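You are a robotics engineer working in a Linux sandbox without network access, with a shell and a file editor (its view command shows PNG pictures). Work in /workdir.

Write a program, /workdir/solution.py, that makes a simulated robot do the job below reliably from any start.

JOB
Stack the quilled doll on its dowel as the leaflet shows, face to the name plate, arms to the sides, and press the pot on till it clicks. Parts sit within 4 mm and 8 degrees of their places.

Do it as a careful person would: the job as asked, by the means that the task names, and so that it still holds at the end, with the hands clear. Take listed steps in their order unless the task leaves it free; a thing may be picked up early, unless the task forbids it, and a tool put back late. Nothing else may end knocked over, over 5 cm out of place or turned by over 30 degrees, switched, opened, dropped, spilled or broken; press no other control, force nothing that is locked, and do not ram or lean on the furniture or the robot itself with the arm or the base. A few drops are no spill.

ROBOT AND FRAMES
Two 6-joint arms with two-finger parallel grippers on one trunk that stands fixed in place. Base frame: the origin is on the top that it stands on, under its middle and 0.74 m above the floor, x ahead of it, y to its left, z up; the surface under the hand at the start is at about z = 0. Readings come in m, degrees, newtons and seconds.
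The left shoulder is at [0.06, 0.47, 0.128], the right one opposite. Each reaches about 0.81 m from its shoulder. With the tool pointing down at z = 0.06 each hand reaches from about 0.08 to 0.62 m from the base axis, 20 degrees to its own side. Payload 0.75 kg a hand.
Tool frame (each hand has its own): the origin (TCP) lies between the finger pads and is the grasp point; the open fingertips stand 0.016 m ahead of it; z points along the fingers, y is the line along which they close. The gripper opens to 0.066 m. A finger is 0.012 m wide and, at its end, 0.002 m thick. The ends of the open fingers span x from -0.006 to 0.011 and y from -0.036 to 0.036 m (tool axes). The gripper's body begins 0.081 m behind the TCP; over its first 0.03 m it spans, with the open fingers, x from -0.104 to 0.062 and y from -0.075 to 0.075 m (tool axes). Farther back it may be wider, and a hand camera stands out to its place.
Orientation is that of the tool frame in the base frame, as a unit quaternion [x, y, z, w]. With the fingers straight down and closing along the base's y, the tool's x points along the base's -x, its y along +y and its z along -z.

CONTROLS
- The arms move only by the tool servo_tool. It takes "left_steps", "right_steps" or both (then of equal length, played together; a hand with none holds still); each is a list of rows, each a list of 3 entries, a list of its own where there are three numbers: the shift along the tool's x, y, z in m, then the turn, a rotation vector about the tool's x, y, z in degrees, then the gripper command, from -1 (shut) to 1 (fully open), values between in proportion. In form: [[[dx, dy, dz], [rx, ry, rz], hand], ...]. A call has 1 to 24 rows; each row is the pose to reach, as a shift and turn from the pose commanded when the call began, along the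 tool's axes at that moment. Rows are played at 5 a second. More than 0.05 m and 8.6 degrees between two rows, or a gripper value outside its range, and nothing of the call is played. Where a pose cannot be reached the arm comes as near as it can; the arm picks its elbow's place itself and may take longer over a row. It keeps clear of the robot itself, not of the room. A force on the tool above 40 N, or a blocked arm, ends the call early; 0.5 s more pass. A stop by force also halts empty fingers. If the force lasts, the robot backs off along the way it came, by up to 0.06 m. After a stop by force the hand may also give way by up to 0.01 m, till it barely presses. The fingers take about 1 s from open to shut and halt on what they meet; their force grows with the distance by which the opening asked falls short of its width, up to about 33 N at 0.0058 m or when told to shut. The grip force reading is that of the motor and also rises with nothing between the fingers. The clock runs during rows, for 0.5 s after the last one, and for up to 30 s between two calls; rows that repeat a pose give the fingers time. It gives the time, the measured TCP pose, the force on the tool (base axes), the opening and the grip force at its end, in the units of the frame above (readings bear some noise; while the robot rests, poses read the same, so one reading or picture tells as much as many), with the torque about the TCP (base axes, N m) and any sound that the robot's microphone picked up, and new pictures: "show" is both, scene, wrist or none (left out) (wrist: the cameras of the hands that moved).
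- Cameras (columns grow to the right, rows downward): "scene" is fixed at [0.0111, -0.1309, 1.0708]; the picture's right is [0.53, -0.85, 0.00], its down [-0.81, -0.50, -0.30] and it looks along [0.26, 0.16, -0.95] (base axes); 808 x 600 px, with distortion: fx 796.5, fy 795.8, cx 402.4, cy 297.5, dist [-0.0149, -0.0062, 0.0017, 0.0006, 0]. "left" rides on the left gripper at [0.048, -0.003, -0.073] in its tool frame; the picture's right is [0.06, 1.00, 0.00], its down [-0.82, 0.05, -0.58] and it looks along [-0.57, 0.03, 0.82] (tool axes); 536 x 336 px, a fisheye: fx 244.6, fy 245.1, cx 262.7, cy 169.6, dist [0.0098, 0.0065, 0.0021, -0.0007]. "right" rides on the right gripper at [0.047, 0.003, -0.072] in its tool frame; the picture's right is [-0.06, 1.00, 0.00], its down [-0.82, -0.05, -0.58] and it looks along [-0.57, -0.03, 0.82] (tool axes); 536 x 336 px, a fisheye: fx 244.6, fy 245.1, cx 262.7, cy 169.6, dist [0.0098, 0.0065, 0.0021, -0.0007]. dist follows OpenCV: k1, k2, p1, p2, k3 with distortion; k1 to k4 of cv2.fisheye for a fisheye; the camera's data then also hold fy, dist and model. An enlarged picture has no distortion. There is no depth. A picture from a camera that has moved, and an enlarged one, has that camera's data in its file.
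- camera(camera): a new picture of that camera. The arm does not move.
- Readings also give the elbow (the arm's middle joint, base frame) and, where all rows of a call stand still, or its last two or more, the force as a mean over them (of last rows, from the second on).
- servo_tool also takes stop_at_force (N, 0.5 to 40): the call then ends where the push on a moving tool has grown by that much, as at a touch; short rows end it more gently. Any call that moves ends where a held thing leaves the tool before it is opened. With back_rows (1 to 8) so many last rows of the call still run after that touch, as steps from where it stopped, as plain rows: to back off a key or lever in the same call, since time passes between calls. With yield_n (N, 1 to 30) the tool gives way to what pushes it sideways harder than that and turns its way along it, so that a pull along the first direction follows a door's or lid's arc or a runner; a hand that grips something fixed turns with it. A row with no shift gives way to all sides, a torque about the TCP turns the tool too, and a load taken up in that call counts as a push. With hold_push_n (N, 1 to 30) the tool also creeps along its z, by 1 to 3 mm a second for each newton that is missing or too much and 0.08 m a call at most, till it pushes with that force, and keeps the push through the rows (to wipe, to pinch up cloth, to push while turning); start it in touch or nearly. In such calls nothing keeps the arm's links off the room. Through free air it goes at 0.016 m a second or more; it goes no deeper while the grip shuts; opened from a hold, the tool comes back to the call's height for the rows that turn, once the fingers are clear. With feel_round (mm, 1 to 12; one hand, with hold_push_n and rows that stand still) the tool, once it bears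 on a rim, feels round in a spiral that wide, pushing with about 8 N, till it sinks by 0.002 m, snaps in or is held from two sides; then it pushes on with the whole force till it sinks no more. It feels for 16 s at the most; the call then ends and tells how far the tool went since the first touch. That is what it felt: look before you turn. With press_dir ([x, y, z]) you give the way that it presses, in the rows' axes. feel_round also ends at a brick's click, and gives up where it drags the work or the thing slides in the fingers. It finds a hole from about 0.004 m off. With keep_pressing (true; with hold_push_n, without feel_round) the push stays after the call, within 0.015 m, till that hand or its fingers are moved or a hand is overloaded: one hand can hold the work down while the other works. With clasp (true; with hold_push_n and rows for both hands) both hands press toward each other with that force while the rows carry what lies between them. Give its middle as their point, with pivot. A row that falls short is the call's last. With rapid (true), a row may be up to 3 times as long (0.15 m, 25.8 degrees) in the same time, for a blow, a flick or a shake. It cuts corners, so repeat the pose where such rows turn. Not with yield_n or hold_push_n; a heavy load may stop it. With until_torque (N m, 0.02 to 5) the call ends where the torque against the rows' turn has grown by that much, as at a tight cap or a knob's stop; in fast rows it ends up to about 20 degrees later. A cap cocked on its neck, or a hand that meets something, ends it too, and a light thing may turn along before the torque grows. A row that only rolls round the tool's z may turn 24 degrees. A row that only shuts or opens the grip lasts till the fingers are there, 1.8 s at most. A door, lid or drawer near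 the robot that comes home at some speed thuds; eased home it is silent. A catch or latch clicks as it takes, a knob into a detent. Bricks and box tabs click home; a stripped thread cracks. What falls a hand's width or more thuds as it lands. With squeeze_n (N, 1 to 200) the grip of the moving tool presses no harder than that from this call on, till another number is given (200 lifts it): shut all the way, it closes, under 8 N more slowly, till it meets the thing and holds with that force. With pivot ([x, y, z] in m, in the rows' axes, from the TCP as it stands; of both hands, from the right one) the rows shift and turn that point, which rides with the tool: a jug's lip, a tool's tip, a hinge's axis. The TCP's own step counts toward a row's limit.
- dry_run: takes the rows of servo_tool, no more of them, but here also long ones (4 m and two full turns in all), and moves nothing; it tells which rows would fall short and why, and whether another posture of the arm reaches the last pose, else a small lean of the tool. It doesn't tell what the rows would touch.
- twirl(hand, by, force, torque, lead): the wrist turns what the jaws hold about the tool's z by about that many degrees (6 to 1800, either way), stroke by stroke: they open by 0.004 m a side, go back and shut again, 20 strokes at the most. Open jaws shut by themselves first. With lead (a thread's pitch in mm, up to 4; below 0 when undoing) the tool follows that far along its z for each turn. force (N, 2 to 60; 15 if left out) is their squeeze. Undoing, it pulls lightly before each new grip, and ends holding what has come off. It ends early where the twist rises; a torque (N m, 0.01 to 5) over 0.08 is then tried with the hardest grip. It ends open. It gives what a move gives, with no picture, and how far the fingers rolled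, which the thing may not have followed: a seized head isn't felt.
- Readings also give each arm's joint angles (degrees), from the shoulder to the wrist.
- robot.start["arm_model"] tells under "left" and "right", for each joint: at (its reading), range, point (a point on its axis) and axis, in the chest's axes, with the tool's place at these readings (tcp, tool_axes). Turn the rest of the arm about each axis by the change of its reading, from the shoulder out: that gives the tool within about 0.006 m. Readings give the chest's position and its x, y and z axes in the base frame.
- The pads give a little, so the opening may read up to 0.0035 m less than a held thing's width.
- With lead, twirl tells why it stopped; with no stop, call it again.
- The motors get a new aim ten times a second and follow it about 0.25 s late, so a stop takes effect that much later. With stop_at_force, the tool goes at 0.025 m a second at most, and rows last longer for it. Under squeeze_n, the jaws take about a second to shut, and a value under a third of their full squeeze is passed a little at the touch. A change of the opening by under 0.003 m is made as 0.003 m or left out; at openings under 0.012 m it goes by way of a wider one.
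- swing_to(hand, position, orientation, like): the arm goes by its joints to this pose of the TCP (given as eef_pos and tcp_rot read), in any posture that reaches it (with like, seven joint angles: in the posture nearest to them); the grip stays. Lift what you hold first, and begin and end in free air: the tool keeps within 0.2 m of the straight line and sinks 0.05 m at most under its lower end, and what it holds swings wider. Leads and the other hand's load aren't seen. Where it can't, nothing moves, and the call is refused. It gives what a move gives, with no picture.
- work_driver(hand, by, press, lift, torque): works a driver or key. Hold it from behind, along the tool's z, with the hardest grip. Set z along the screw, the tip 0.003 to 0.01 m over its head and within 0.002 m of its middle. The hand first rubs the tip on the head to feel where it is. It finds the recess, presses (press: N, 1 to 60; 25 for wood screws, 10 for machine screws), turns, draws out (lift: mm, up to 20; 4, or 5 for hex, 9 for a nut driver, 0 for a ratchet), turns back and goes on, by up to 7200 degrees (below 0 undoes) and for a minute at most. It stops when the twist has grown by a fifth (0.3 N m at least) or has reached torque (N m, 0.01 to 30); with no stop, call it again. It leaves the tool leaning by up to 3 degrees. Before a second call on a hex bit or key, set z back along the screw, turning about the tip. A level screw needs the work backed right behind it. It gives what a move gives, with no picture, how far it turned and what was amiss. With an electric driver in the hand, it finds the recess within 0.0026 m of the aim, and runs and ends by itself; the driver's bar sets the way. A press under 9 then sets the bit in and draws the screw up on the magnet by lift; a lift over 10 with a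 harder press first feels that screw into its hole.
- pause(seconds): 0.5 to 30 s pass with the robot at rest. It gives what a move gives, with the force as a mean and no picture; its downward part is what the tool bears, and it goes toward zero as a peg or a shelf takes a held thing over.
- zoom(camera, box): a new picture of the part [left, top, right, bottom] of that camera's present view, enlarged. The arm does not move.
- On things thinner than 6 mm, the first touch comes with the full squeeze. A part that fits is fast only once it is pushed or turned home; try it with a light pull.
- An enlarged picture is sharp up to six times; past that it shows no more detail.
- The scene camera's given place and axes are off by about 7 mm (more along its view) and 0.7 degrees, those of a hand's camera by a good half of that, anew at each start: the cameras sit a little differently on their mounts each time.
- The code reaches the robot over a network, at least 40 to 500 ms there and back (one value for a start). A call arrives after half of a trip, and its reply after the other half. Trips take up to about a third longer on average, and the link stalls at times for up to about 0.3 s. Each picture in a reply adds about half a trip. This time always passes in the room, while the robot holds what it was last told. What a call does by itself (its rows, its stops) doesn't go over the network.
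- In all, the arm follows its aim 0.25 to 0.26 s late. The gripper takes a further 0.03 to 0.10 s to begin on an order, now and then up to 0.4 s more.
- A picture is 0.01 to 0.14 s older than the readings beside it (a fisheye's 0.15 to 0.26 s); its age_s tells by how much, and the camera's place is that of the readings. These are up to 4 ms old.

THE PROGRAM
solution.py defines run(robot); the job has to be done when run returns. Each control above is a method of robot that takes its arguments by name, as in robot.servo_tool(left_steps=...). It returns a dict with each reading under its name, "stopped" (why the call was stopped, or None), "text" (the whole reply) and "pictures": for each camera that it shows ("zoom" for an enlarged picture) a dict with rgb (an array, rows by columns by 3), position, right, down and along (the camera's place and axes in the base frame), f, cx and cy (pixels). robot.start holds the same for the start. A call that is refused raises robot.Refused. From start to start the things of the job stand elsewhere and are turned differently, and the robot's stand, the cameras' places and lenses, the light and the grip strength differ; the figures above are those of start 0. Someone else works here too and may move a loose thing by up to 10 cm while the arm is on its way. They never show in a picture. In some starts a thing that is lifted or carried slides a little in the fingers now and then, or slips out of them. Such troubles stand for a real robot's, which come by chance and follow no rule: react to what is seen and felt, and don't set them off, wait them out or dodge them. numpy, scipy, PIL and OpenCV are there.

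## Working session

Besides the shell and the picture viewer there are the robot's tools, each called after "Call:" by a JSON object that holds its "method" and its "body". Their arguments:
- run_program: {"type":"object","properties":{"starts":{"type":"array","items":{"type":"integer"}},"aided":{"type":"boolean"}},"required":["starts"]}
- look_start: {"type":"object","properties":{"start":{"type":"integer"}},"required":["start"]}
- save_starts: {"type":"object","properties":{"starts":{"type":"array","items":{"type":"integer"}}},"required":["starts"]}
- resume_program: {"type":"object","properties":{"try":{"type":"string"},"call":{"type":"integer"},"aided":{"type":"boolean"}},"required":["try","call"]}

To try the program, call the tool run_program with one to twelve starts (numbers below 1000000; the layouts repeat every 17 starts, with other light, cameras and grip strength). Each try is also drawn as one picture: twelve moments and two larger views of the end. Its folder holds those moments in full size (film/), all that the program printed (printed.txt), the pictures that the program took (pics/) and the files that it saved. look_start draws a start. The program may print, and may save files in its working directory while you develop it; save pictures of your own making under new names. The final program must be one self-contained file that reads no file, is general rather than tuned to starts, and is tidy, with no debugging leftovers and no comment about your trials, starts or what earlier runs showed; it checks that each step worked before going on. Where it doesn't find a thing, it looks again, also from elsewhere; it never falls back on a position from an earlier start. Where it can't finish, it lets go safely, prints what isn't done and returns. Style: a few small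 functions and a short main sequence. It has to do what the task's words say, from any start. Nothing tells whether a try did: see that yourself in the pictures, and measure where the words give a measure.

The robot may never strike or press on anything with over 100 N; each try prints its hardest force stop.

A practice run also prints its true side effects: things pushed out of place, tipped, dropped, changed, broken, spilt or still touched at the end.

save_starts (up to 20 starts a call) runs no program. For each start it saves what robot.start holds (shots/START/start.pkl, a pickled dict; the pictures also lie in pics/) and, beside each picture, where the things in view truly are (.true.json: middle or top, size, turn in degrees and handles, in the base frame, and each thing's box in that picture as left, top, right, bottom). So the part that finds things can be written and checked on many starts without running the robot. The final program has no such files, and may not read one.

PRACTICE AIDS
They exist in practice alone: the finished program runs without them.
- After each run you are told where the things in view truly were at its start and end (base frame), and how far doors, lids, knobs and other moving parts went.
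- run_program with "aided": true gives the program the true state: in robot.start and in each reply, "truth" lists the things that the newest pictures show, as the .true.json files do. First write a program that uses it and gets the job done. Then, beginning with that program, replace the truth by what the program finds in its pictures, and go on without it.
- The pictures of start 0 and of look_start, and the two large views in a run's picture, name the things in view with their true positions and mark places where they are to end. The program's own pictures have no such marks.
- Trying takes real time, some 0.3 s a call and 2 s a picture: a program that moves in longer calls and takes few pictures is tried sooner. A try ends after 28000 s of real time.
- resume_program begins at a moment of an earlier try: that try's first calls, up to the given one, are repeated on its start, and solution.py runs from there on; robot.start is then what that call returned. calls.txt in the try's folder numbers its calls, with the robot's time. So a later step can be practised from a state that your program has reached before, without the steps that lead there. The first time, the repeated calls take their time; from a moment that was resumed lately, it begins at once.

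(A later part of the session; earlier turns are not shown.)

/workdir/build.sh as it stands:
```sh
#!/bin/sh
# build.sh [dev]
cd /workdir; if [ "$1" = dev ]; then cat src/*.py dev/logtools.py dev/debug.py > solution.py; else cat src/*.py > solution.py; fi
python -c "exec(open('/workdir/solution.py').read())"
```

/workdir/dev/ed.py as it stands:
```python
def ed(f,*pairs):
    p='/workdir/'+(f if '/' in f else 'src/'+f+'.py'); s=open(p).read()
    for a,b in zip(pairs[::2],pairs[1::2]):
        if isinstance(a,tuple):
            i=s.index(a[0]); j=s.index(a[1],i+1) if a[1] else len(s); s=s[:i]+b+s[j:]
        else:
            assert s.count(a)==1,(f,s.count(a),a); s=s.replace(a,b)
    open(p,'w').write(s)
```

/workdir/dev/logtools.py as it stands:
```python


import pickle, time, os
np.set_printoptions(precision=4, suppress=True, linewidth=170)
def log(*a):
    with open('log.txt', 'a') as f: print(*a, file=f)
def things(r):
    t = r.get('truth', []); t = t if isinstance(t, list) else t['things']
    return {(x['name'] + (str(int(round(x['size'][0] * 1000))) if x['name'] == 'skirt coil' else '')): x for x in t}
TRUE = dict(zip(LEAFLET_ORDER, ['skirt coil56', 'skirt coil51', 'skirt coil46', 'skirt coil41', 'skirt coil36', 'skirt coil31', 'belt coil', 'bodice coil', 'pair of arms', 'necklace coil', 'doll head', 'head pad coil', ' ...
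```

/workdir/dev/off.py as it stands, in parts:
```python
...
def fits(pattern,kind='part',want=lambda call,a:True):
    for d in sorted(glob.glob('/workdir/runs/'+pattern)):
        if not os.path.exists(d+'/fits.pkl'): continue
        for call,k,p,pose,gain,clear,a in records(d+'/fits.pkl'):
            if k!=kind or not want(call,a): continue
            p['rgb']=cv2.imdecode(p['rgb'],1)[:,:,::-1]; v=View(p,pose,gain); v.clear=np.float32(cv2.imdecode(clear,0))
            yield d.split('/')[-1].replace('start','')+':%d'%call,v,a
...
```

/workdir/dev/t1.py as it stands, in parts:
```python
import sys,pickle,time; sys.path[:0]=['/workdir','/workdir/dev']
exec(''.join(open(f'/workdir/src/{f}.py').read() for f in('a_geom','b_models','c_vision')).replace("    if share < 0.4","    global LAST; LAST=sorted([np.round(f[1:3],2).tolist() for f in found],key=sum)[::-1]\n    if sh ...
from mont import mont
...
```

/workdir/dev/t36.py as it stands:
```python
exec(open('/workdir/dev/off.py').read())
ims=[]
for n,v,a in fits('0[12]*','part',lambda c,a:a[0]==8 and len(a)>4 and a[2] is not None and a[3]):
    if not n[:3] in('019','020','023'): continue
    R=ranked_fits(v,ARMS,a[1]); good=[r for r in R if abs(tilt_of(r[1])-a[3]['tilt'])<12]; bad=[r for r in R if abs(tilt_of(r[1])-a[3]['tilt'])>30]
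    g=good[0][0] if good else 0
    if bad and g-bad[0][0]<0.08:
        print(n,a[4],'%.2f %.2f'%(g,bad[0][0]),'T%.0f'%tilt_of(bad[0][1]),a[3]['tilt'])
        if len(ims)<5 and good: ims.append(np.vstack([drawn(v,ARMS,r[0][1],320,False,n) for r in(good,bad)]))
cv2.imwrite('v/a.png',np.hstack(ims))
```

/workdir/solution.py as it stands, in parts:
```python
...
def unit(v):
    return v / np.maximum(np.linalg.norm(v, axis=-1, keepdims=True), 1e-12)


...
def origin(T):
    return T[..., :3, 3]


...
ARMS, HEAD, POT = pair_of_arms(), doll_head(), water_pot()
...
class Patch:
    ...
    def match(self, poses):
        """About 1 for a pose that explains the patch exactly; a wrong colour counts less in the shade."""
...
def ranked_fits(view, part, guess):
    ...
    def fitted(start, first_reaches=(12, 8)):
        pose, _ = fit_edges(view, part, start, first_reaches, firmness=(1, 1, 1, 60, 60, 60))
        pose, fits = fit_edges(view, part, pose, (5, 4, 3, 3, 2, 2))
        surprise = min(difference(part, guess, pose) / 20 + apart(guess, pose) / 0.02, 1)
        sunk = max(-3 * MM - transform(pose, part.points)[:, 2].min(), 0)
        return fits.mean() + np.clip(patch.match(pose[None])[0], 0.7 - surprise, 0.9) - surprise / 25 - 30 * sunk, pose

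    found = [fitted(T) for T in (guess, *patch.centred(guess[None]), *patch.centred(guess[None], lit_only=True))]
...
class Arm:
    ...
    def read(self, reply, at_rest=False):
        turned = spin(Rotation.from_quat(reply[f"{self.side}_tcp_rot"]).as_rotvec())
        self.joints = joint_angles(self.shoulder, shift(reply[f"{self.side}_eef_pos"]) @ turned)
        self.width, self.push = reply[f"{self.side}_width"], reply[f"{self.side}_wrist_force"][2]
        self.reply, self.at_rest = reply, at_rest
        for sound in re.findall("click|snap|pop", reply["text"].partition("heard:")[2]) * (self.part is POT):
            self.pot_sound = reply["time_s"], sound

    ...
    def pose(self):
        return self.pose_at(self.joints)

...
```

View /workdir/v/a.png

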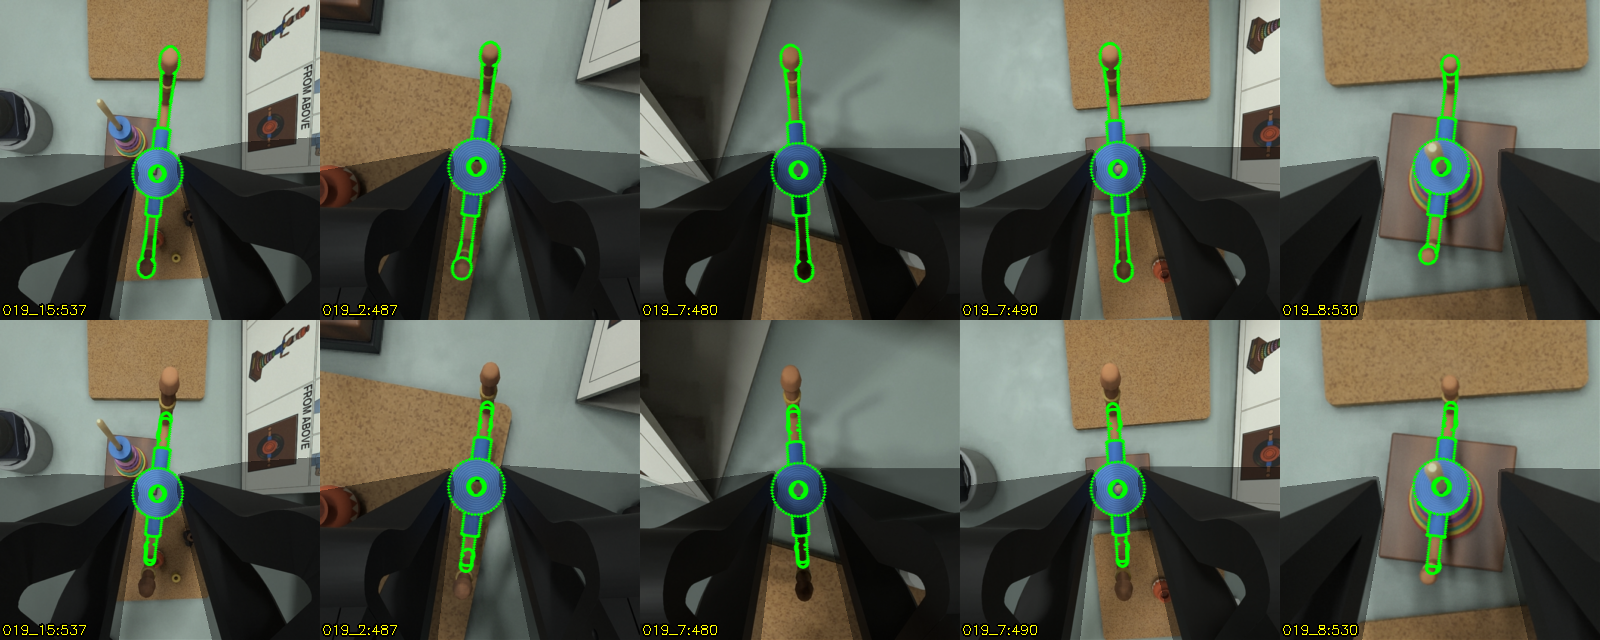

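```bash
cd /workdir && cat > dev/e1.py <<'E'
exec(open('/workdir/dev/ed.py').read())
ed('c_vision','''        return fits.mean() + np.clip(patch.match(pose[None])[0], 0.7 - surprise, 0.9) - surprise / 25 - 30 * sunk, pose
''','''        forearms_hidden = part is ARMS and pose[:3, 2] @ unit(origin(pose) - view.eye) > 0.8
        doubt = surprise / 25 + 30 * sunk + 0.15 * forearms_hidden
        return fits.mean() + np.clip(patch.match(pose[None])[0], 0.7 - surprise, 0.9) - doubt, pose
''')
E
python dev/e1.py; timeout 500 python dev/t36.py 2>&1 | grep -v '^ ' | head; ./build.sh; python -m pyflakes solution.py 2>&1 | head; awk 'length>120{print FILENAME": "FNR": "length}' solution.py; for n in $(grep -oE '^\s*(def|class) \w+|^[A-Z_]+(, [A-Z_]+)* =' solution.py | sed -E 's/^\s*(def|class) //; s/ =//; s/,//g'); do c=$(grep -ow -- "$n" solution.py | wc -l); [ $c -lt 2 ] && echo unused $n; done; wc -l solution.py
```

```text
Traceback (most recent call last):
ValueError: need at least one array to concatenate
python3.13: No module named pyflakes
1559 solution.py
```

Call:
{"method": "run_program", "body": {"starts": [100,101,102,103,104,105,106,107]}}

```text
start 100: the program ran to its end; ended at 1081 s after 716 calls; force stops 0; side effects: none; picture: runs/024_start100/film.png
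truly, at the start (base frame, m): doll stand middle [0.207, -0.039, 0.09], turned -97.0 degrees; skirt coil middle [0.328, 0.196, 0.013], turned 62.0 degrees; skirt coil middle [0.188, 0.121, 0.013], turned 149.0 degrees; skirt coil middle [0.32, 0.021, 0.005], turned -172.0 degrees; skirt coil middle [0.222, 0.345, 0.005], turned -56.0 degrees; skirt coil middle [0.073, 0.19, 0.005], turned 44.0 degrees; skirt coil middle [0.315, 0.123, 0.013], turned -106.0 degrees; belt coil middle [0.193, -0.184, 0.013], turned -180.0 degrees; bodice coil middle [0.327, -0.07, 0.01], turned 58.0 degrees; pair of arms middle [0.196, -0.34, 0.021], turned -82.0 degrees; necklace coil middle [0.285, -0.261, 0.013], turned -78.0 degrees; doll head middle [0.24, -0.143, 0.021], turned 172.0 degrees; head pad coil middle [0.36, -0.261, 0.009], turned -180.0 degrees; water pot middle [0.246, -0.218, 0.024], turned -88.0 degrees; doll leaflet middle [0.502, 0.114, 0.133], turned -88.0 degrees; board of skirt coils middle [0.237, 0.174, 0.004], turned -92.0 degrees
truly, at the end (base frame, m): doll stand middle [0.206, -0.045, 0.09], turned -97.0 degrees; skirt coil middle [0.206, -0.045, 0.029], turned 26.0 degrees; skirt coil middle [0.206, -0.044, 0.039], turned 14.0 degrees; skirt coil middle [0.206, -0.044, 0.049], turned 62.0 degrees; skirt coil middle [0.206, -0.044, 0.059], turned -10.0 degrees; skirt coil middle [0.206, -0.044, 0.069], turned -118.0 degrees; skirt coil middle [0.206, -0.044, 0.078], turned 110.0 degrees; belt coil middle [0.207, -0.044, 0.088], turned -15.0 degrees; bodice coil middle [0.206, -0.044, 0.103], turned 78.0 degrees; pair of arms middle [0.206, -0.044, 0.131], turned 83.0 degrees; necklace coil middle [0.206, -0.044, 0.128], turned -133.0 degrees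; doll head middle [0.21, -0.044, 0.145], turned -97.0 degrees; head pad coil middle [0.206, -0.044, 0.163], turned -27.0 degrees; water pot middle [0.206, -0.045, 0.184], turned -157.0 degrees; board of doll parts middle [0.245, -0.218, 0.004], turned -88.0 degrees; board of skirt coils middle [0.238, 0.173, 0.004], turned -92.0 degrees
Setback: the pink skirt coil is not in view.

start 101: the program ran to its end; ended at 1180 s after 679 calls; force stops 0; side effects: none; picture: runs/024_start101/film.png
truly, at the start (base frame, m): doll stand middle [0.291, -0.072, 0.09], turned -90.0 degrees; skirt coil middle [0.358, 0.074, 0.013], turned -73.0 degrees; skirt coil middle [0.263, 0.041, 0.013], turned 49.0 degrees; skirt coil middle [0.448, 0.015, 0.011], turned -125.0 degrees; skirt coil middle [0.429, -0.114, 0.005], turned 174.0 degrees; skirt coil middle [0.36, 0.232, 0.005], turned -64.0 degrees; skirt coil middle [0.208, 0.16, 0.005], turned 62.0 degrees; belt coil middle [0.286, -0.226, 0.013], turned -88.0 degrees; bodice coil middle [0.321, -0.334, 0.018], turned 35.0 degrees; pair of arms middle [0.474, -0.277, 0.022], turned -103.0 degrees; necklace coil middle [0.421, -0.277, 0.013], turned -178.0 degrees; doll head middle [0.414, -0.369, 0.021], turned 80.0 degrees; head pad coil middle [0.238, -0.439, 0.005], turned 104.0 degrees; water pot middle [0.358, -0.284, 0.024], turned -88.0 degrees; board of skirt coils middle [0.349, 0.111, 0.004], turned -86.0 degrees; board of doll parts middle [0.358, -0.284, 0.004], turned -88.0 degrees
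truly, at the end (base frame, m): doll stand middle [0.292, -0.075, 0.09], turned -90.0 degrees; skirt coil middle [0.292, -0.075, 0.029], turned -102.0 degrees; skirt coil middle [0.292, -0.074, 0.039], turned 148.0 degrees; skirt coil middle [0.292, -0.074, 0.049], turned -154.0 degrees; skirt coil middle [0.292, -0.074, 0.059], turned 62.0 degrees; skirt coil middle [0.292, -0.074, 0.069], turned -54.0 degrees; skirt coil middle [0.292, -0.074, 0.078], turned -65.0 degrees; belt coil middle [0.292, -0.074, 0.088], turned -54.0 degrees; bodice coil middle [0.292, -0.074, 0.103], turned 44.0 degrees; pair of arms middle [0.292, -0.074, 0.131], turned -89.0 degrees; necklace coil middle [0.292, -0.074, 0.128], turned 163.0 degrees; doll head middle [0.296, -0.074, 0.145], turned -91.0 degrees; head pad coil middle [0.292, -0.075, 0.163], turned 36.0 degrees; water pot middle [0.292, -0.075, 0.184], turned 132.0 degrees; board of doll parts middle [0.358, -0.284, 0.004], turned -88.0 degrees; board of skirt coils middle [0.349, 0.111, 0.004], turned -86.0 degrees

start 102: the program ran to its end; ended at 974 s after 687 calls; force stops 0; side effects: none; picture: runs/024_start102/film.png
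truly, at the start (base frame, m): doll stand middle [0.25, -0.075, 0.09], turned -90.0 degrees; skirt coil middle [0.277, 0.177, 0.013], turned 3.0 degrees; skirt coil middle [0.267, 0.021, 0.013], turned -13.0 degrees; skirt coil middle [0.085, 0.126, 0.005], turned -112.0 degrees; skirt coil middle [0.386, 0.066, 0.013], turned 19.0 degrees; skirt coil middle [0.314, -0.161, 0.012], turned 163.0 degrees; skirt coil middle [0.255, 0.253, 0.005], turned -90.0 degrees; belt coil middle [0.22, -0.2, 0.013], turned -90.0 degrees; bodice coil middle [0.399, -0.381, 0.013], turned 18.0 degrees; pair of arms middle [0.444, -0.25, 0.018], turned 101.0 degrees; necklace coil middle [0.394, -0.058, 0.005], turned 96.0 degrees; doll head middle [0.352, -0.418, 0.013], turned 143.0 degrees; head pad coil middle [0.415, -0.132, 0.005], turned 172.0 degrees; water pot middle [0.29, -0.26, 0.024], turned -90.0 degrees; board of skirt coils middle [0.29, 0.11, 0.004], turned -90.0 degrees; doll leaflet middle [0.554, 0.072, 0.133], turned -91.0 degrees
truly, at the end (base frame, m): doll stand middle [0.25, -0.075, 0.09], turned -90.0 degrees; skirt coil middle [0.251, -0.075, 0.029], turned 14.0 degrees; skirt coil middle [0.25, -0.075, 0.039], turned -122.0 degrees; skirt coil middle [0.251, -0.075, 0.049], turned -73.0 degrees; skirt coil middle [0.25, -0.075, 0.059], turned -1.0 degrees; skirt coil middle [0.251, -0.075, 0.069], turned 172.0 degrees; skirt coil middle [0.251, -0.075, 0.078], turned 104.0 degrees; belt coil middle [0.25, -0.075, 0.088], turned 68.0 degrees; bodice coil middle [0.25, -0.075, 0.103], turned 162.0 degrees; pair of arms middle [0.25, -0.075, 0.131], turned 90.0 degrees; necklace coil middle [0.25, -0.075, 0.128], turned 98.0 degrees; doll head middle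 [0.254, -0.075, 0.145], turned -90.0 degrees; head pad coil middle [0.251, -0.075, 0.163], turned -177.0 degrees; water pot middle [0.25, -0.075, 0.184], turned 112.0 degrees; board of doll parts middle [0.29, -0.26, 0.004], turned -90.0 degrees; board of skirt coils middle [0.29, 0.11, 0.004], turned -90.0 degrees

start 103: the program ran to its end; ended at 978 s after 667 calls; force stops 0; side effects: none; picture: runs/024_start103/film.png
truly, at the start (base frame, m): doll stand middle [0.2, -0.075, 0.09], turned -90.0 degrees; skirt coil middle [0.152, 0.266, 0.005], turned -127.0 degrees; skirt coil middle [0.162, 0.085, 0.013], turned 61.0 degrees; skirt coil middle [0.322, 0.075, 0.013], turned -143.0 degrees; skirt coil middle [0.234, 0.253, 0.005], turned 154.0 degrees; skirt coil middle [0.073, 0.088, 0.005], turned -97.0 degrees; skirt coil middle [0.152, 0.171, 0.013], turned -156.0 degrees; belt coil middle [0.161, -0.153, 0.005], turned 159.0 degrees; bodice coil middle [0.316, -0.124, 0.01], turned -180.0 degrees; pair of arms middle [0.419, -0.338, 0.018], turned 69.0 degrees; necklace coil middle [0.221, -0.317, 0.013], turned -153.0 degrees; doll head middle [0.254, -0.451, 0.013], turned -24.0 degrees; head pad coil middle [0.325, 0.0, 0.005], turned -61.0 degrees; water pot middle [0.259, -0.279, 0.024], turned -89.0 degrees; doll leaflet middle [0.505, 0.057, 0.133], turned -83.0 degrees; board of skirt coils middle [0.24, 0.11, 0.004], turned -90.0 degrees
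truly, at the end (base frame, m): doll stand middle [0.201, -0.076, 0.09], turned -90.0 degrees; skirt coil middle [0.2, -0.076, 0.029], turned 44.0 degrees; skirt coil middle [0.201, -0.076, 0.039], turned -49.0 degrees; skirt coil middle [0.2, -0.075, 0.049], turned -115.0 degrees; skirt coil middle [0.201, -0.075, 0.059], turned -166.0 degrees; skirt coil middle [0.201, -0.075, 0.069], turned -54.0 degrees; skirt coil middle [0.201, -0.075, 0.078], turned -135.0 degrees; belt coil middle [0.201, -0.075, 0.088], turned -92.0 degrees; bodice coil middle [0.201, -0.075, 0.103], turned -168.0 degrees; pair of arms middle [0.2, -0.075, 0.131], turned -90.0 degrees; necklace coil middle [0.2, -0.075, 0.128], turned -10.0 degrees; doll head middle [0.205, -0.075, 0.145], turned -88.0 degrees; head pad coil middle [0.201, -0.075, 0.163], turned 146.0 degrees; water pot middle [0.201, -0.076, 0.184], turned 72.0 degrees; board of doll parts middle [0.259, -0.279, 0.004], turned -89.0 degrees; board of skirt coils middle [0.241, 0.109, 0.004], turned -90.0 degrees
Setback: the pink skirt coil is not in view.

start 104: the program ran to its end; ended at 1087 s after 681 calls; force stops 0; side effects: none; picture: runs/024_start104/film.png
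truly, at the start (base frame, m): doll stand middle [0.285, -0.045, 0.09], turned -86.0 degrees; skirt coil middle [0.407, 0.272, 0.013], turned 88.0 degrees; skirt coil middle [0.323, 0.086, 0.013], turned 154.0 degrees; skirt coil middle [0.408, 0.153, 0.013], turned -18.0 degrees; skirt coil middle [0.43, 0.038, 0.005], turned 129.0 degrees; skirt coil middle [0.243, 0.245, 0.013], turned -3.0 degrees; skirt coil middle [0.446, -0.074, 0.005], turned 140.0 degrees; belt coil middle [0.133, 0.074, 0.005], turned 156.0 degrees; bodice coil middle [0.371, -0.103, 0.014], turned -104.0 degrees; pair of arms middle [0.434, -0.177, 0.026], turned 94.0 degrees; necklace coil middle [0.543, -0.232, 0.005], turned -173.0 degrees; doll head middle [0.547, -0.173, 0.013], turned 99.0 degrees; head pad coil middle [0.293, -0.228, 0.013], turned 149.0 degrees; water pot middle [0.34, -0.21, 0.024], turned -90.0 degrees; board of skirt coils middle [0.344, 0.173, 0.004], turned -83.0 degrees; board of doll parts middle [0.34, -0.21, 0.004], turned -90.0 degrees
truly, at the end (base frame, m): doll stand middle [0.286, -0.048, 0.09], turned -86.0 degrees; skirt coil middle [0.286, -0.049, 0.029], turned 170.0 degrees; skirt coil middle [0.286, -0.049, 0.039], turned 119.0 degrees; skirt coil middle [0.286, -0.049, 0.049], turned -20.0 degrees; skirt coil middle [0.286, -0.049, 0.059], turned 38.0 degrees; skirt coil middle [0.286, -0.048, 0.069], turned 109.0 degrees; skirt coil middle [0.286, -0.049, 0.078], turned -154.0 degrees; belt coil middle [0.286, -0.048, 0.088], turned -107.0 degrees; bodice coil middle [0.286, -0.048, 0.103], turned -100.0 degrees; pair of arms middle [0.286, -0.048, 0.131], turned 93.0 degrees; necklace coil middle [0.286, -0.048, 0.128], turned -159.0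 degrees; doll head middle [0.289, -0.048, 0.145], turned -86.0 degrees; head pad coil middle [0.286, -0.049, 0.163], turned -158.0 degrees; water pot middle [0.286, -0.048, 0.184], turned 135.0 degrees; board of doll parts middle [0.34, -0.21, 0.004], turned -90.0 degrees; board of skirt coils middle [0.345, 0.171, 0.004], turned -83.0 degrees

start 105: the program ran to its end; ended at 1051 s after 663 calls; force stops 0; side effects: none; picture: runs/024_start105/film.png
truly, at the start (base frame, m): doll stand middle [0.312, -0.039, 0.09], turned -86.0 degrees; skirt coil middle [0.26, 0.308, 0.005], turned 133.0 degrees; skirt coil middle [0.22, 0.098, 0.011], turned -54.0 degrees; skirt coil middle [0.428, 0.3, 0.005], turned -20.0 degrees; skirt coil middle [0.419, -0.021, 0.005], turned -85.0 degrees; skirt coil middle [0.383, 0.117, 0.013], turned -35.0 degrees; skirt coil middle [0.445, 0.117, 0.011], turned -151.0 degrees; belt coil middle [0.289, 0.113, 0.013], turned 27.0 degrees; bodice coil middle [0.25, -0.412, 0.01], turned -110.0 degrees; pair of arms middle [0.422, -0.134, 0.026], turned -92.0 degrees; necklace coil middle [0.274, -0.203, 0.013], turned 113.0 degrees; doll head middle [0.394, 0.062, 0.021], turned -87.0 degrees; head pad coil middle [0.365, -0.347, 0.005], turned 64.0 degrees; water pot middle [0.34, -0.21, 0.024], turned -90.0 degrees; board of skirt coils middle [0.332, 0.148, 0.004], turned -88.0 degrees; board of doll parts middle [0.34, -0.21, 0.004], turned -90.0 degrees
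truly, at the end (base frame, m): doll stand middle [0.312, -0.042, 0.09], turned -86.0 degrees; skirt coil middle [0.312, -0.042, 0.029], turned 46.0 degrees; skirt coil middle [0.312, -0.042, 0.039], turned 81.0 degrees; skirt coil middle [0.312, -0.042, 0.049], turned -87.0 degrees; skirt coil middle [0.313, -0.042, 0.059], turned -60.0 degrees; skirt coil middle [0.313, -0.042, 0.069], turned -24.0 degrees; skirt coil middle [0.312, -0.042, 0.078], turned -180.0 degrees; belt coil middle [0.312, -0.042, 0.088], turned -89.0 degrees; bodice coil middle [0.313, -0.042, 0.103], turned -173.0 degrees; pair of arms middle [0.313, -0.042, 0.131], turned -86.0 degrees; necklace coil middle [0.312, -0.042, 0.128], turned -113.0 degrees; doll head middle [0.315, -0.042, 0.145], turned -86.0 degrees; head pad coil middle [0.311, -0.042, 0.163], turned -41.0 degrees; water pot middle [0.312, -0.042, 0.184], turned -115.0 degrees; board of doll parts middle [0.34, -0.21, 0.004], turned -90.0 degrees; board of skirt coils middle [0.332, 0.152, 0.004], turned -88.0 degrees

start 106: the program ran to its end; ended at 1006 s after 676 calls; force stops 0; side effects: none; picture: runs/024_start106/film.png
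truly, at the start (base frame, m): doll stand middle [0.188, -0.028, 0.09], turned -93.0 degrees; skirt coil middle [0.301, 0.163, 0.013], turned 28.0 degrees; skirt coil middle [0.128, 0.099, 0.011], turned 28.0 degrees; skirt coil middle [0.307, -0.1, 0.01], turned -3.0 degrees; skirt coil middle [0.324, 0.013, 0.005], turned -116.0 degrees; skirt coil middle [0.186, 0.299, 0.005], turned -16.0 degrees; skirt coil middle [0.265, 0.091, 0.013], turned -12.0 degrees; belt coil middle [0.227, -0.109, 0.01], turned -65.0 degrees; bodice coil middle [0.18, -0.209, 0.018], turned -118.0 degrees; pair of arms middle [0.41, -0.177, 0.018], turned -21.0 degrees; necklace coil middle [0.291, -0.177, 0.013], turned 50.0 degrees; doll head middle [0.296, -0.351, 0.013], turned -89.0 degrees; head pad coil middle [0.298, -0.3, 0.013], turned -155.0 degrees; water pot middle [0.24, -0.21, 0.024], turned -90.0 degrees; doll leaflet middle [0.481, 0.108, 0.133], turned -91.0 degrees; board of skirt coils middle [0.24, 0.16, 0.004], turned -90.0 degrees
truly, at the end (base frame, m): doll stand middle [0.189, -0.033, 0.09], turned -93.0 degrees; skirt coil middle [0.189, -0.033, 0.029], turned -4.0 degrees; skirt coil middle [0.189, -0.033, 0.039], turned -129.0 degrees; skirt coil middle [0.189, -0.033, 0.049], turned 36.0 degrees; skirt coil middle [0.189, -0.033, 0.059], turned 121.0 degrees; skirt coil middle [0.189, -0.033, 0.069], turned 42.0 degrees; skirt coil middle [0.189, -0.033, 0.078], turned -155.0 degrees; belt coil middle [0.189, -0.033, 0.088], turned -47.0 degrees; bodice coil middle [0.189, -0.033, 0.103], turned 72.0 degrees; pair of arms middle [0.189, -0.033, 0.131], turned 87.0 degrees; necklace coil middle [0.189, -0.033, 0.128], turned -5.0 degrees; doll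 head middle [0.193, -0.032, 0.145], turned -93.0 degrees; head pad coil middle [0.189, -0.032, 0.163], turned 51.0 degrees; water pot middle [0.189, -0.033, 0.184], turned -154.0 degrees; board of doll parts middle [0.241, -0.209, 0.004], turned -90.0 degrees; board of skirt coils middle [0.24, 0.16, 0.004], turned -90.0 degrees
Setback: the yellow skirt coil is not in view.

start 107: the program ran to its end; ended at 1158 s after 702 calls; force stops 0; side effects: none; picture: runs/024_start107/film.png
truly, at the start (base frame, m): doll stand middle [0.287, -0.027, 0.09], turned -102.0 degrees; skirt coil middle [0.423, 0.205, 0.013], turned 59.0 degrees; skirt coil middle [0.169, 0.124, 0.005], turned -161.0 degrees; skirt coil middle [0.421, 0.299, 0.005], turned -12.0 degrees; skirt coil middle [0.285, 0.176, 0.013], turned 76.0 degrees; skirt coil middle [0.39, 0.009, 0.005], turned -143.0 degrees; skirt coil middle [0.319, 0.31, 0.005], turned -79.0 degrees; belt coil middle [0.295, -0.146, 0.013], turned 38.0 degrees; bodice coil middle [0.282, -0.257, 0.018], turned 134.0 degrees; pair of arms middle [0.421, -0.263, 0.026], turned 93.0 degrees; necklace coil middle [0.481, -0.179, 0.005], turned 132.0 degrees; doll head middle [0.385, 0.079, 0.021], turned 33.0 degrees; head pad coil middle [0.343, -0.122, 0.013], turned 146.0 degrees; water pot middle [0.34, -0.21, 0.024], turned -90.0 degrees; board of doll parts middle [0.34, -0.21, 0.004], turned -90.0 degrees; board of skirt coils middle [0.34, 0.16, 0.004], turned -90.0 degrees
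truly, at the end (base frame, m): doll stand middle [0.294, -0.025, 0.09], turned -101.0 degrees; skirt coil middle [0.294, -0.025, 0.029], turned 147.0 degrees; skirt coil middle [0.294, -0.025, 0.039], turned -167.0 degrees; skirt coil middle [0.294, -0.025, 0.049], turned 75.0 degrees; skirt coil middle [0.294, -0.025, 0.059], turned 46.0 degrees; skirt coil middle [0.294, -0.025, 0.069], turned 118.0 degrees; skirt coil middle [0.294, -0.025, 0.078], turned 33.0 degrees; belt coil middle [0.294, -0.025, 0.088], turned -135.0 degrees; bodice coil middle [0.294, -0.025, 0.103], turned 8.0 degrees; pair of arms middle [0.294, -0.025, 0.131], turned 80.0 degrees; necklace coil middle [0.294, -0.025, 0.128], turned 34.0 degrees; doll head middle [0.298, -0.025, 0.145], turned -100.0 degrees; head pad coil middle [0.294, -0.025, 0.163], turned 38.0 degrees; water pot middle [0.294, -0.025, 0.184], turned 130.0 degrees; board of doll parts middle [0.34, -0.21, 0.004], turned -90.0 degrees; board of skirt coils middle [0.34, 0.16, 0.004], turned -90.0 degrees
```

```bash
cd /workdir && cp solution.py dev/final_v1.py; ls runs/024_start100/film | tail -3; python - <<'E'
import cv2,glob,numpy as np
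ims=[]
for d in sorted(glob.glob('/workdir/runs/024_*')):
    im=cv2.imread(sorted(glob.glob(d+'/film/*.png'))[-1]); ims.append(cv2.resize(im,(440,330),interpolation=cv2.INTER_AREA))
cv2.imwrite('/workdir/v/a.png',np.vstack([np.hstack(ims[:4]),np.hstack(ims[4:])]))
E
```

```text
09_797s.png
10_934s.png
11_1081s.png
```

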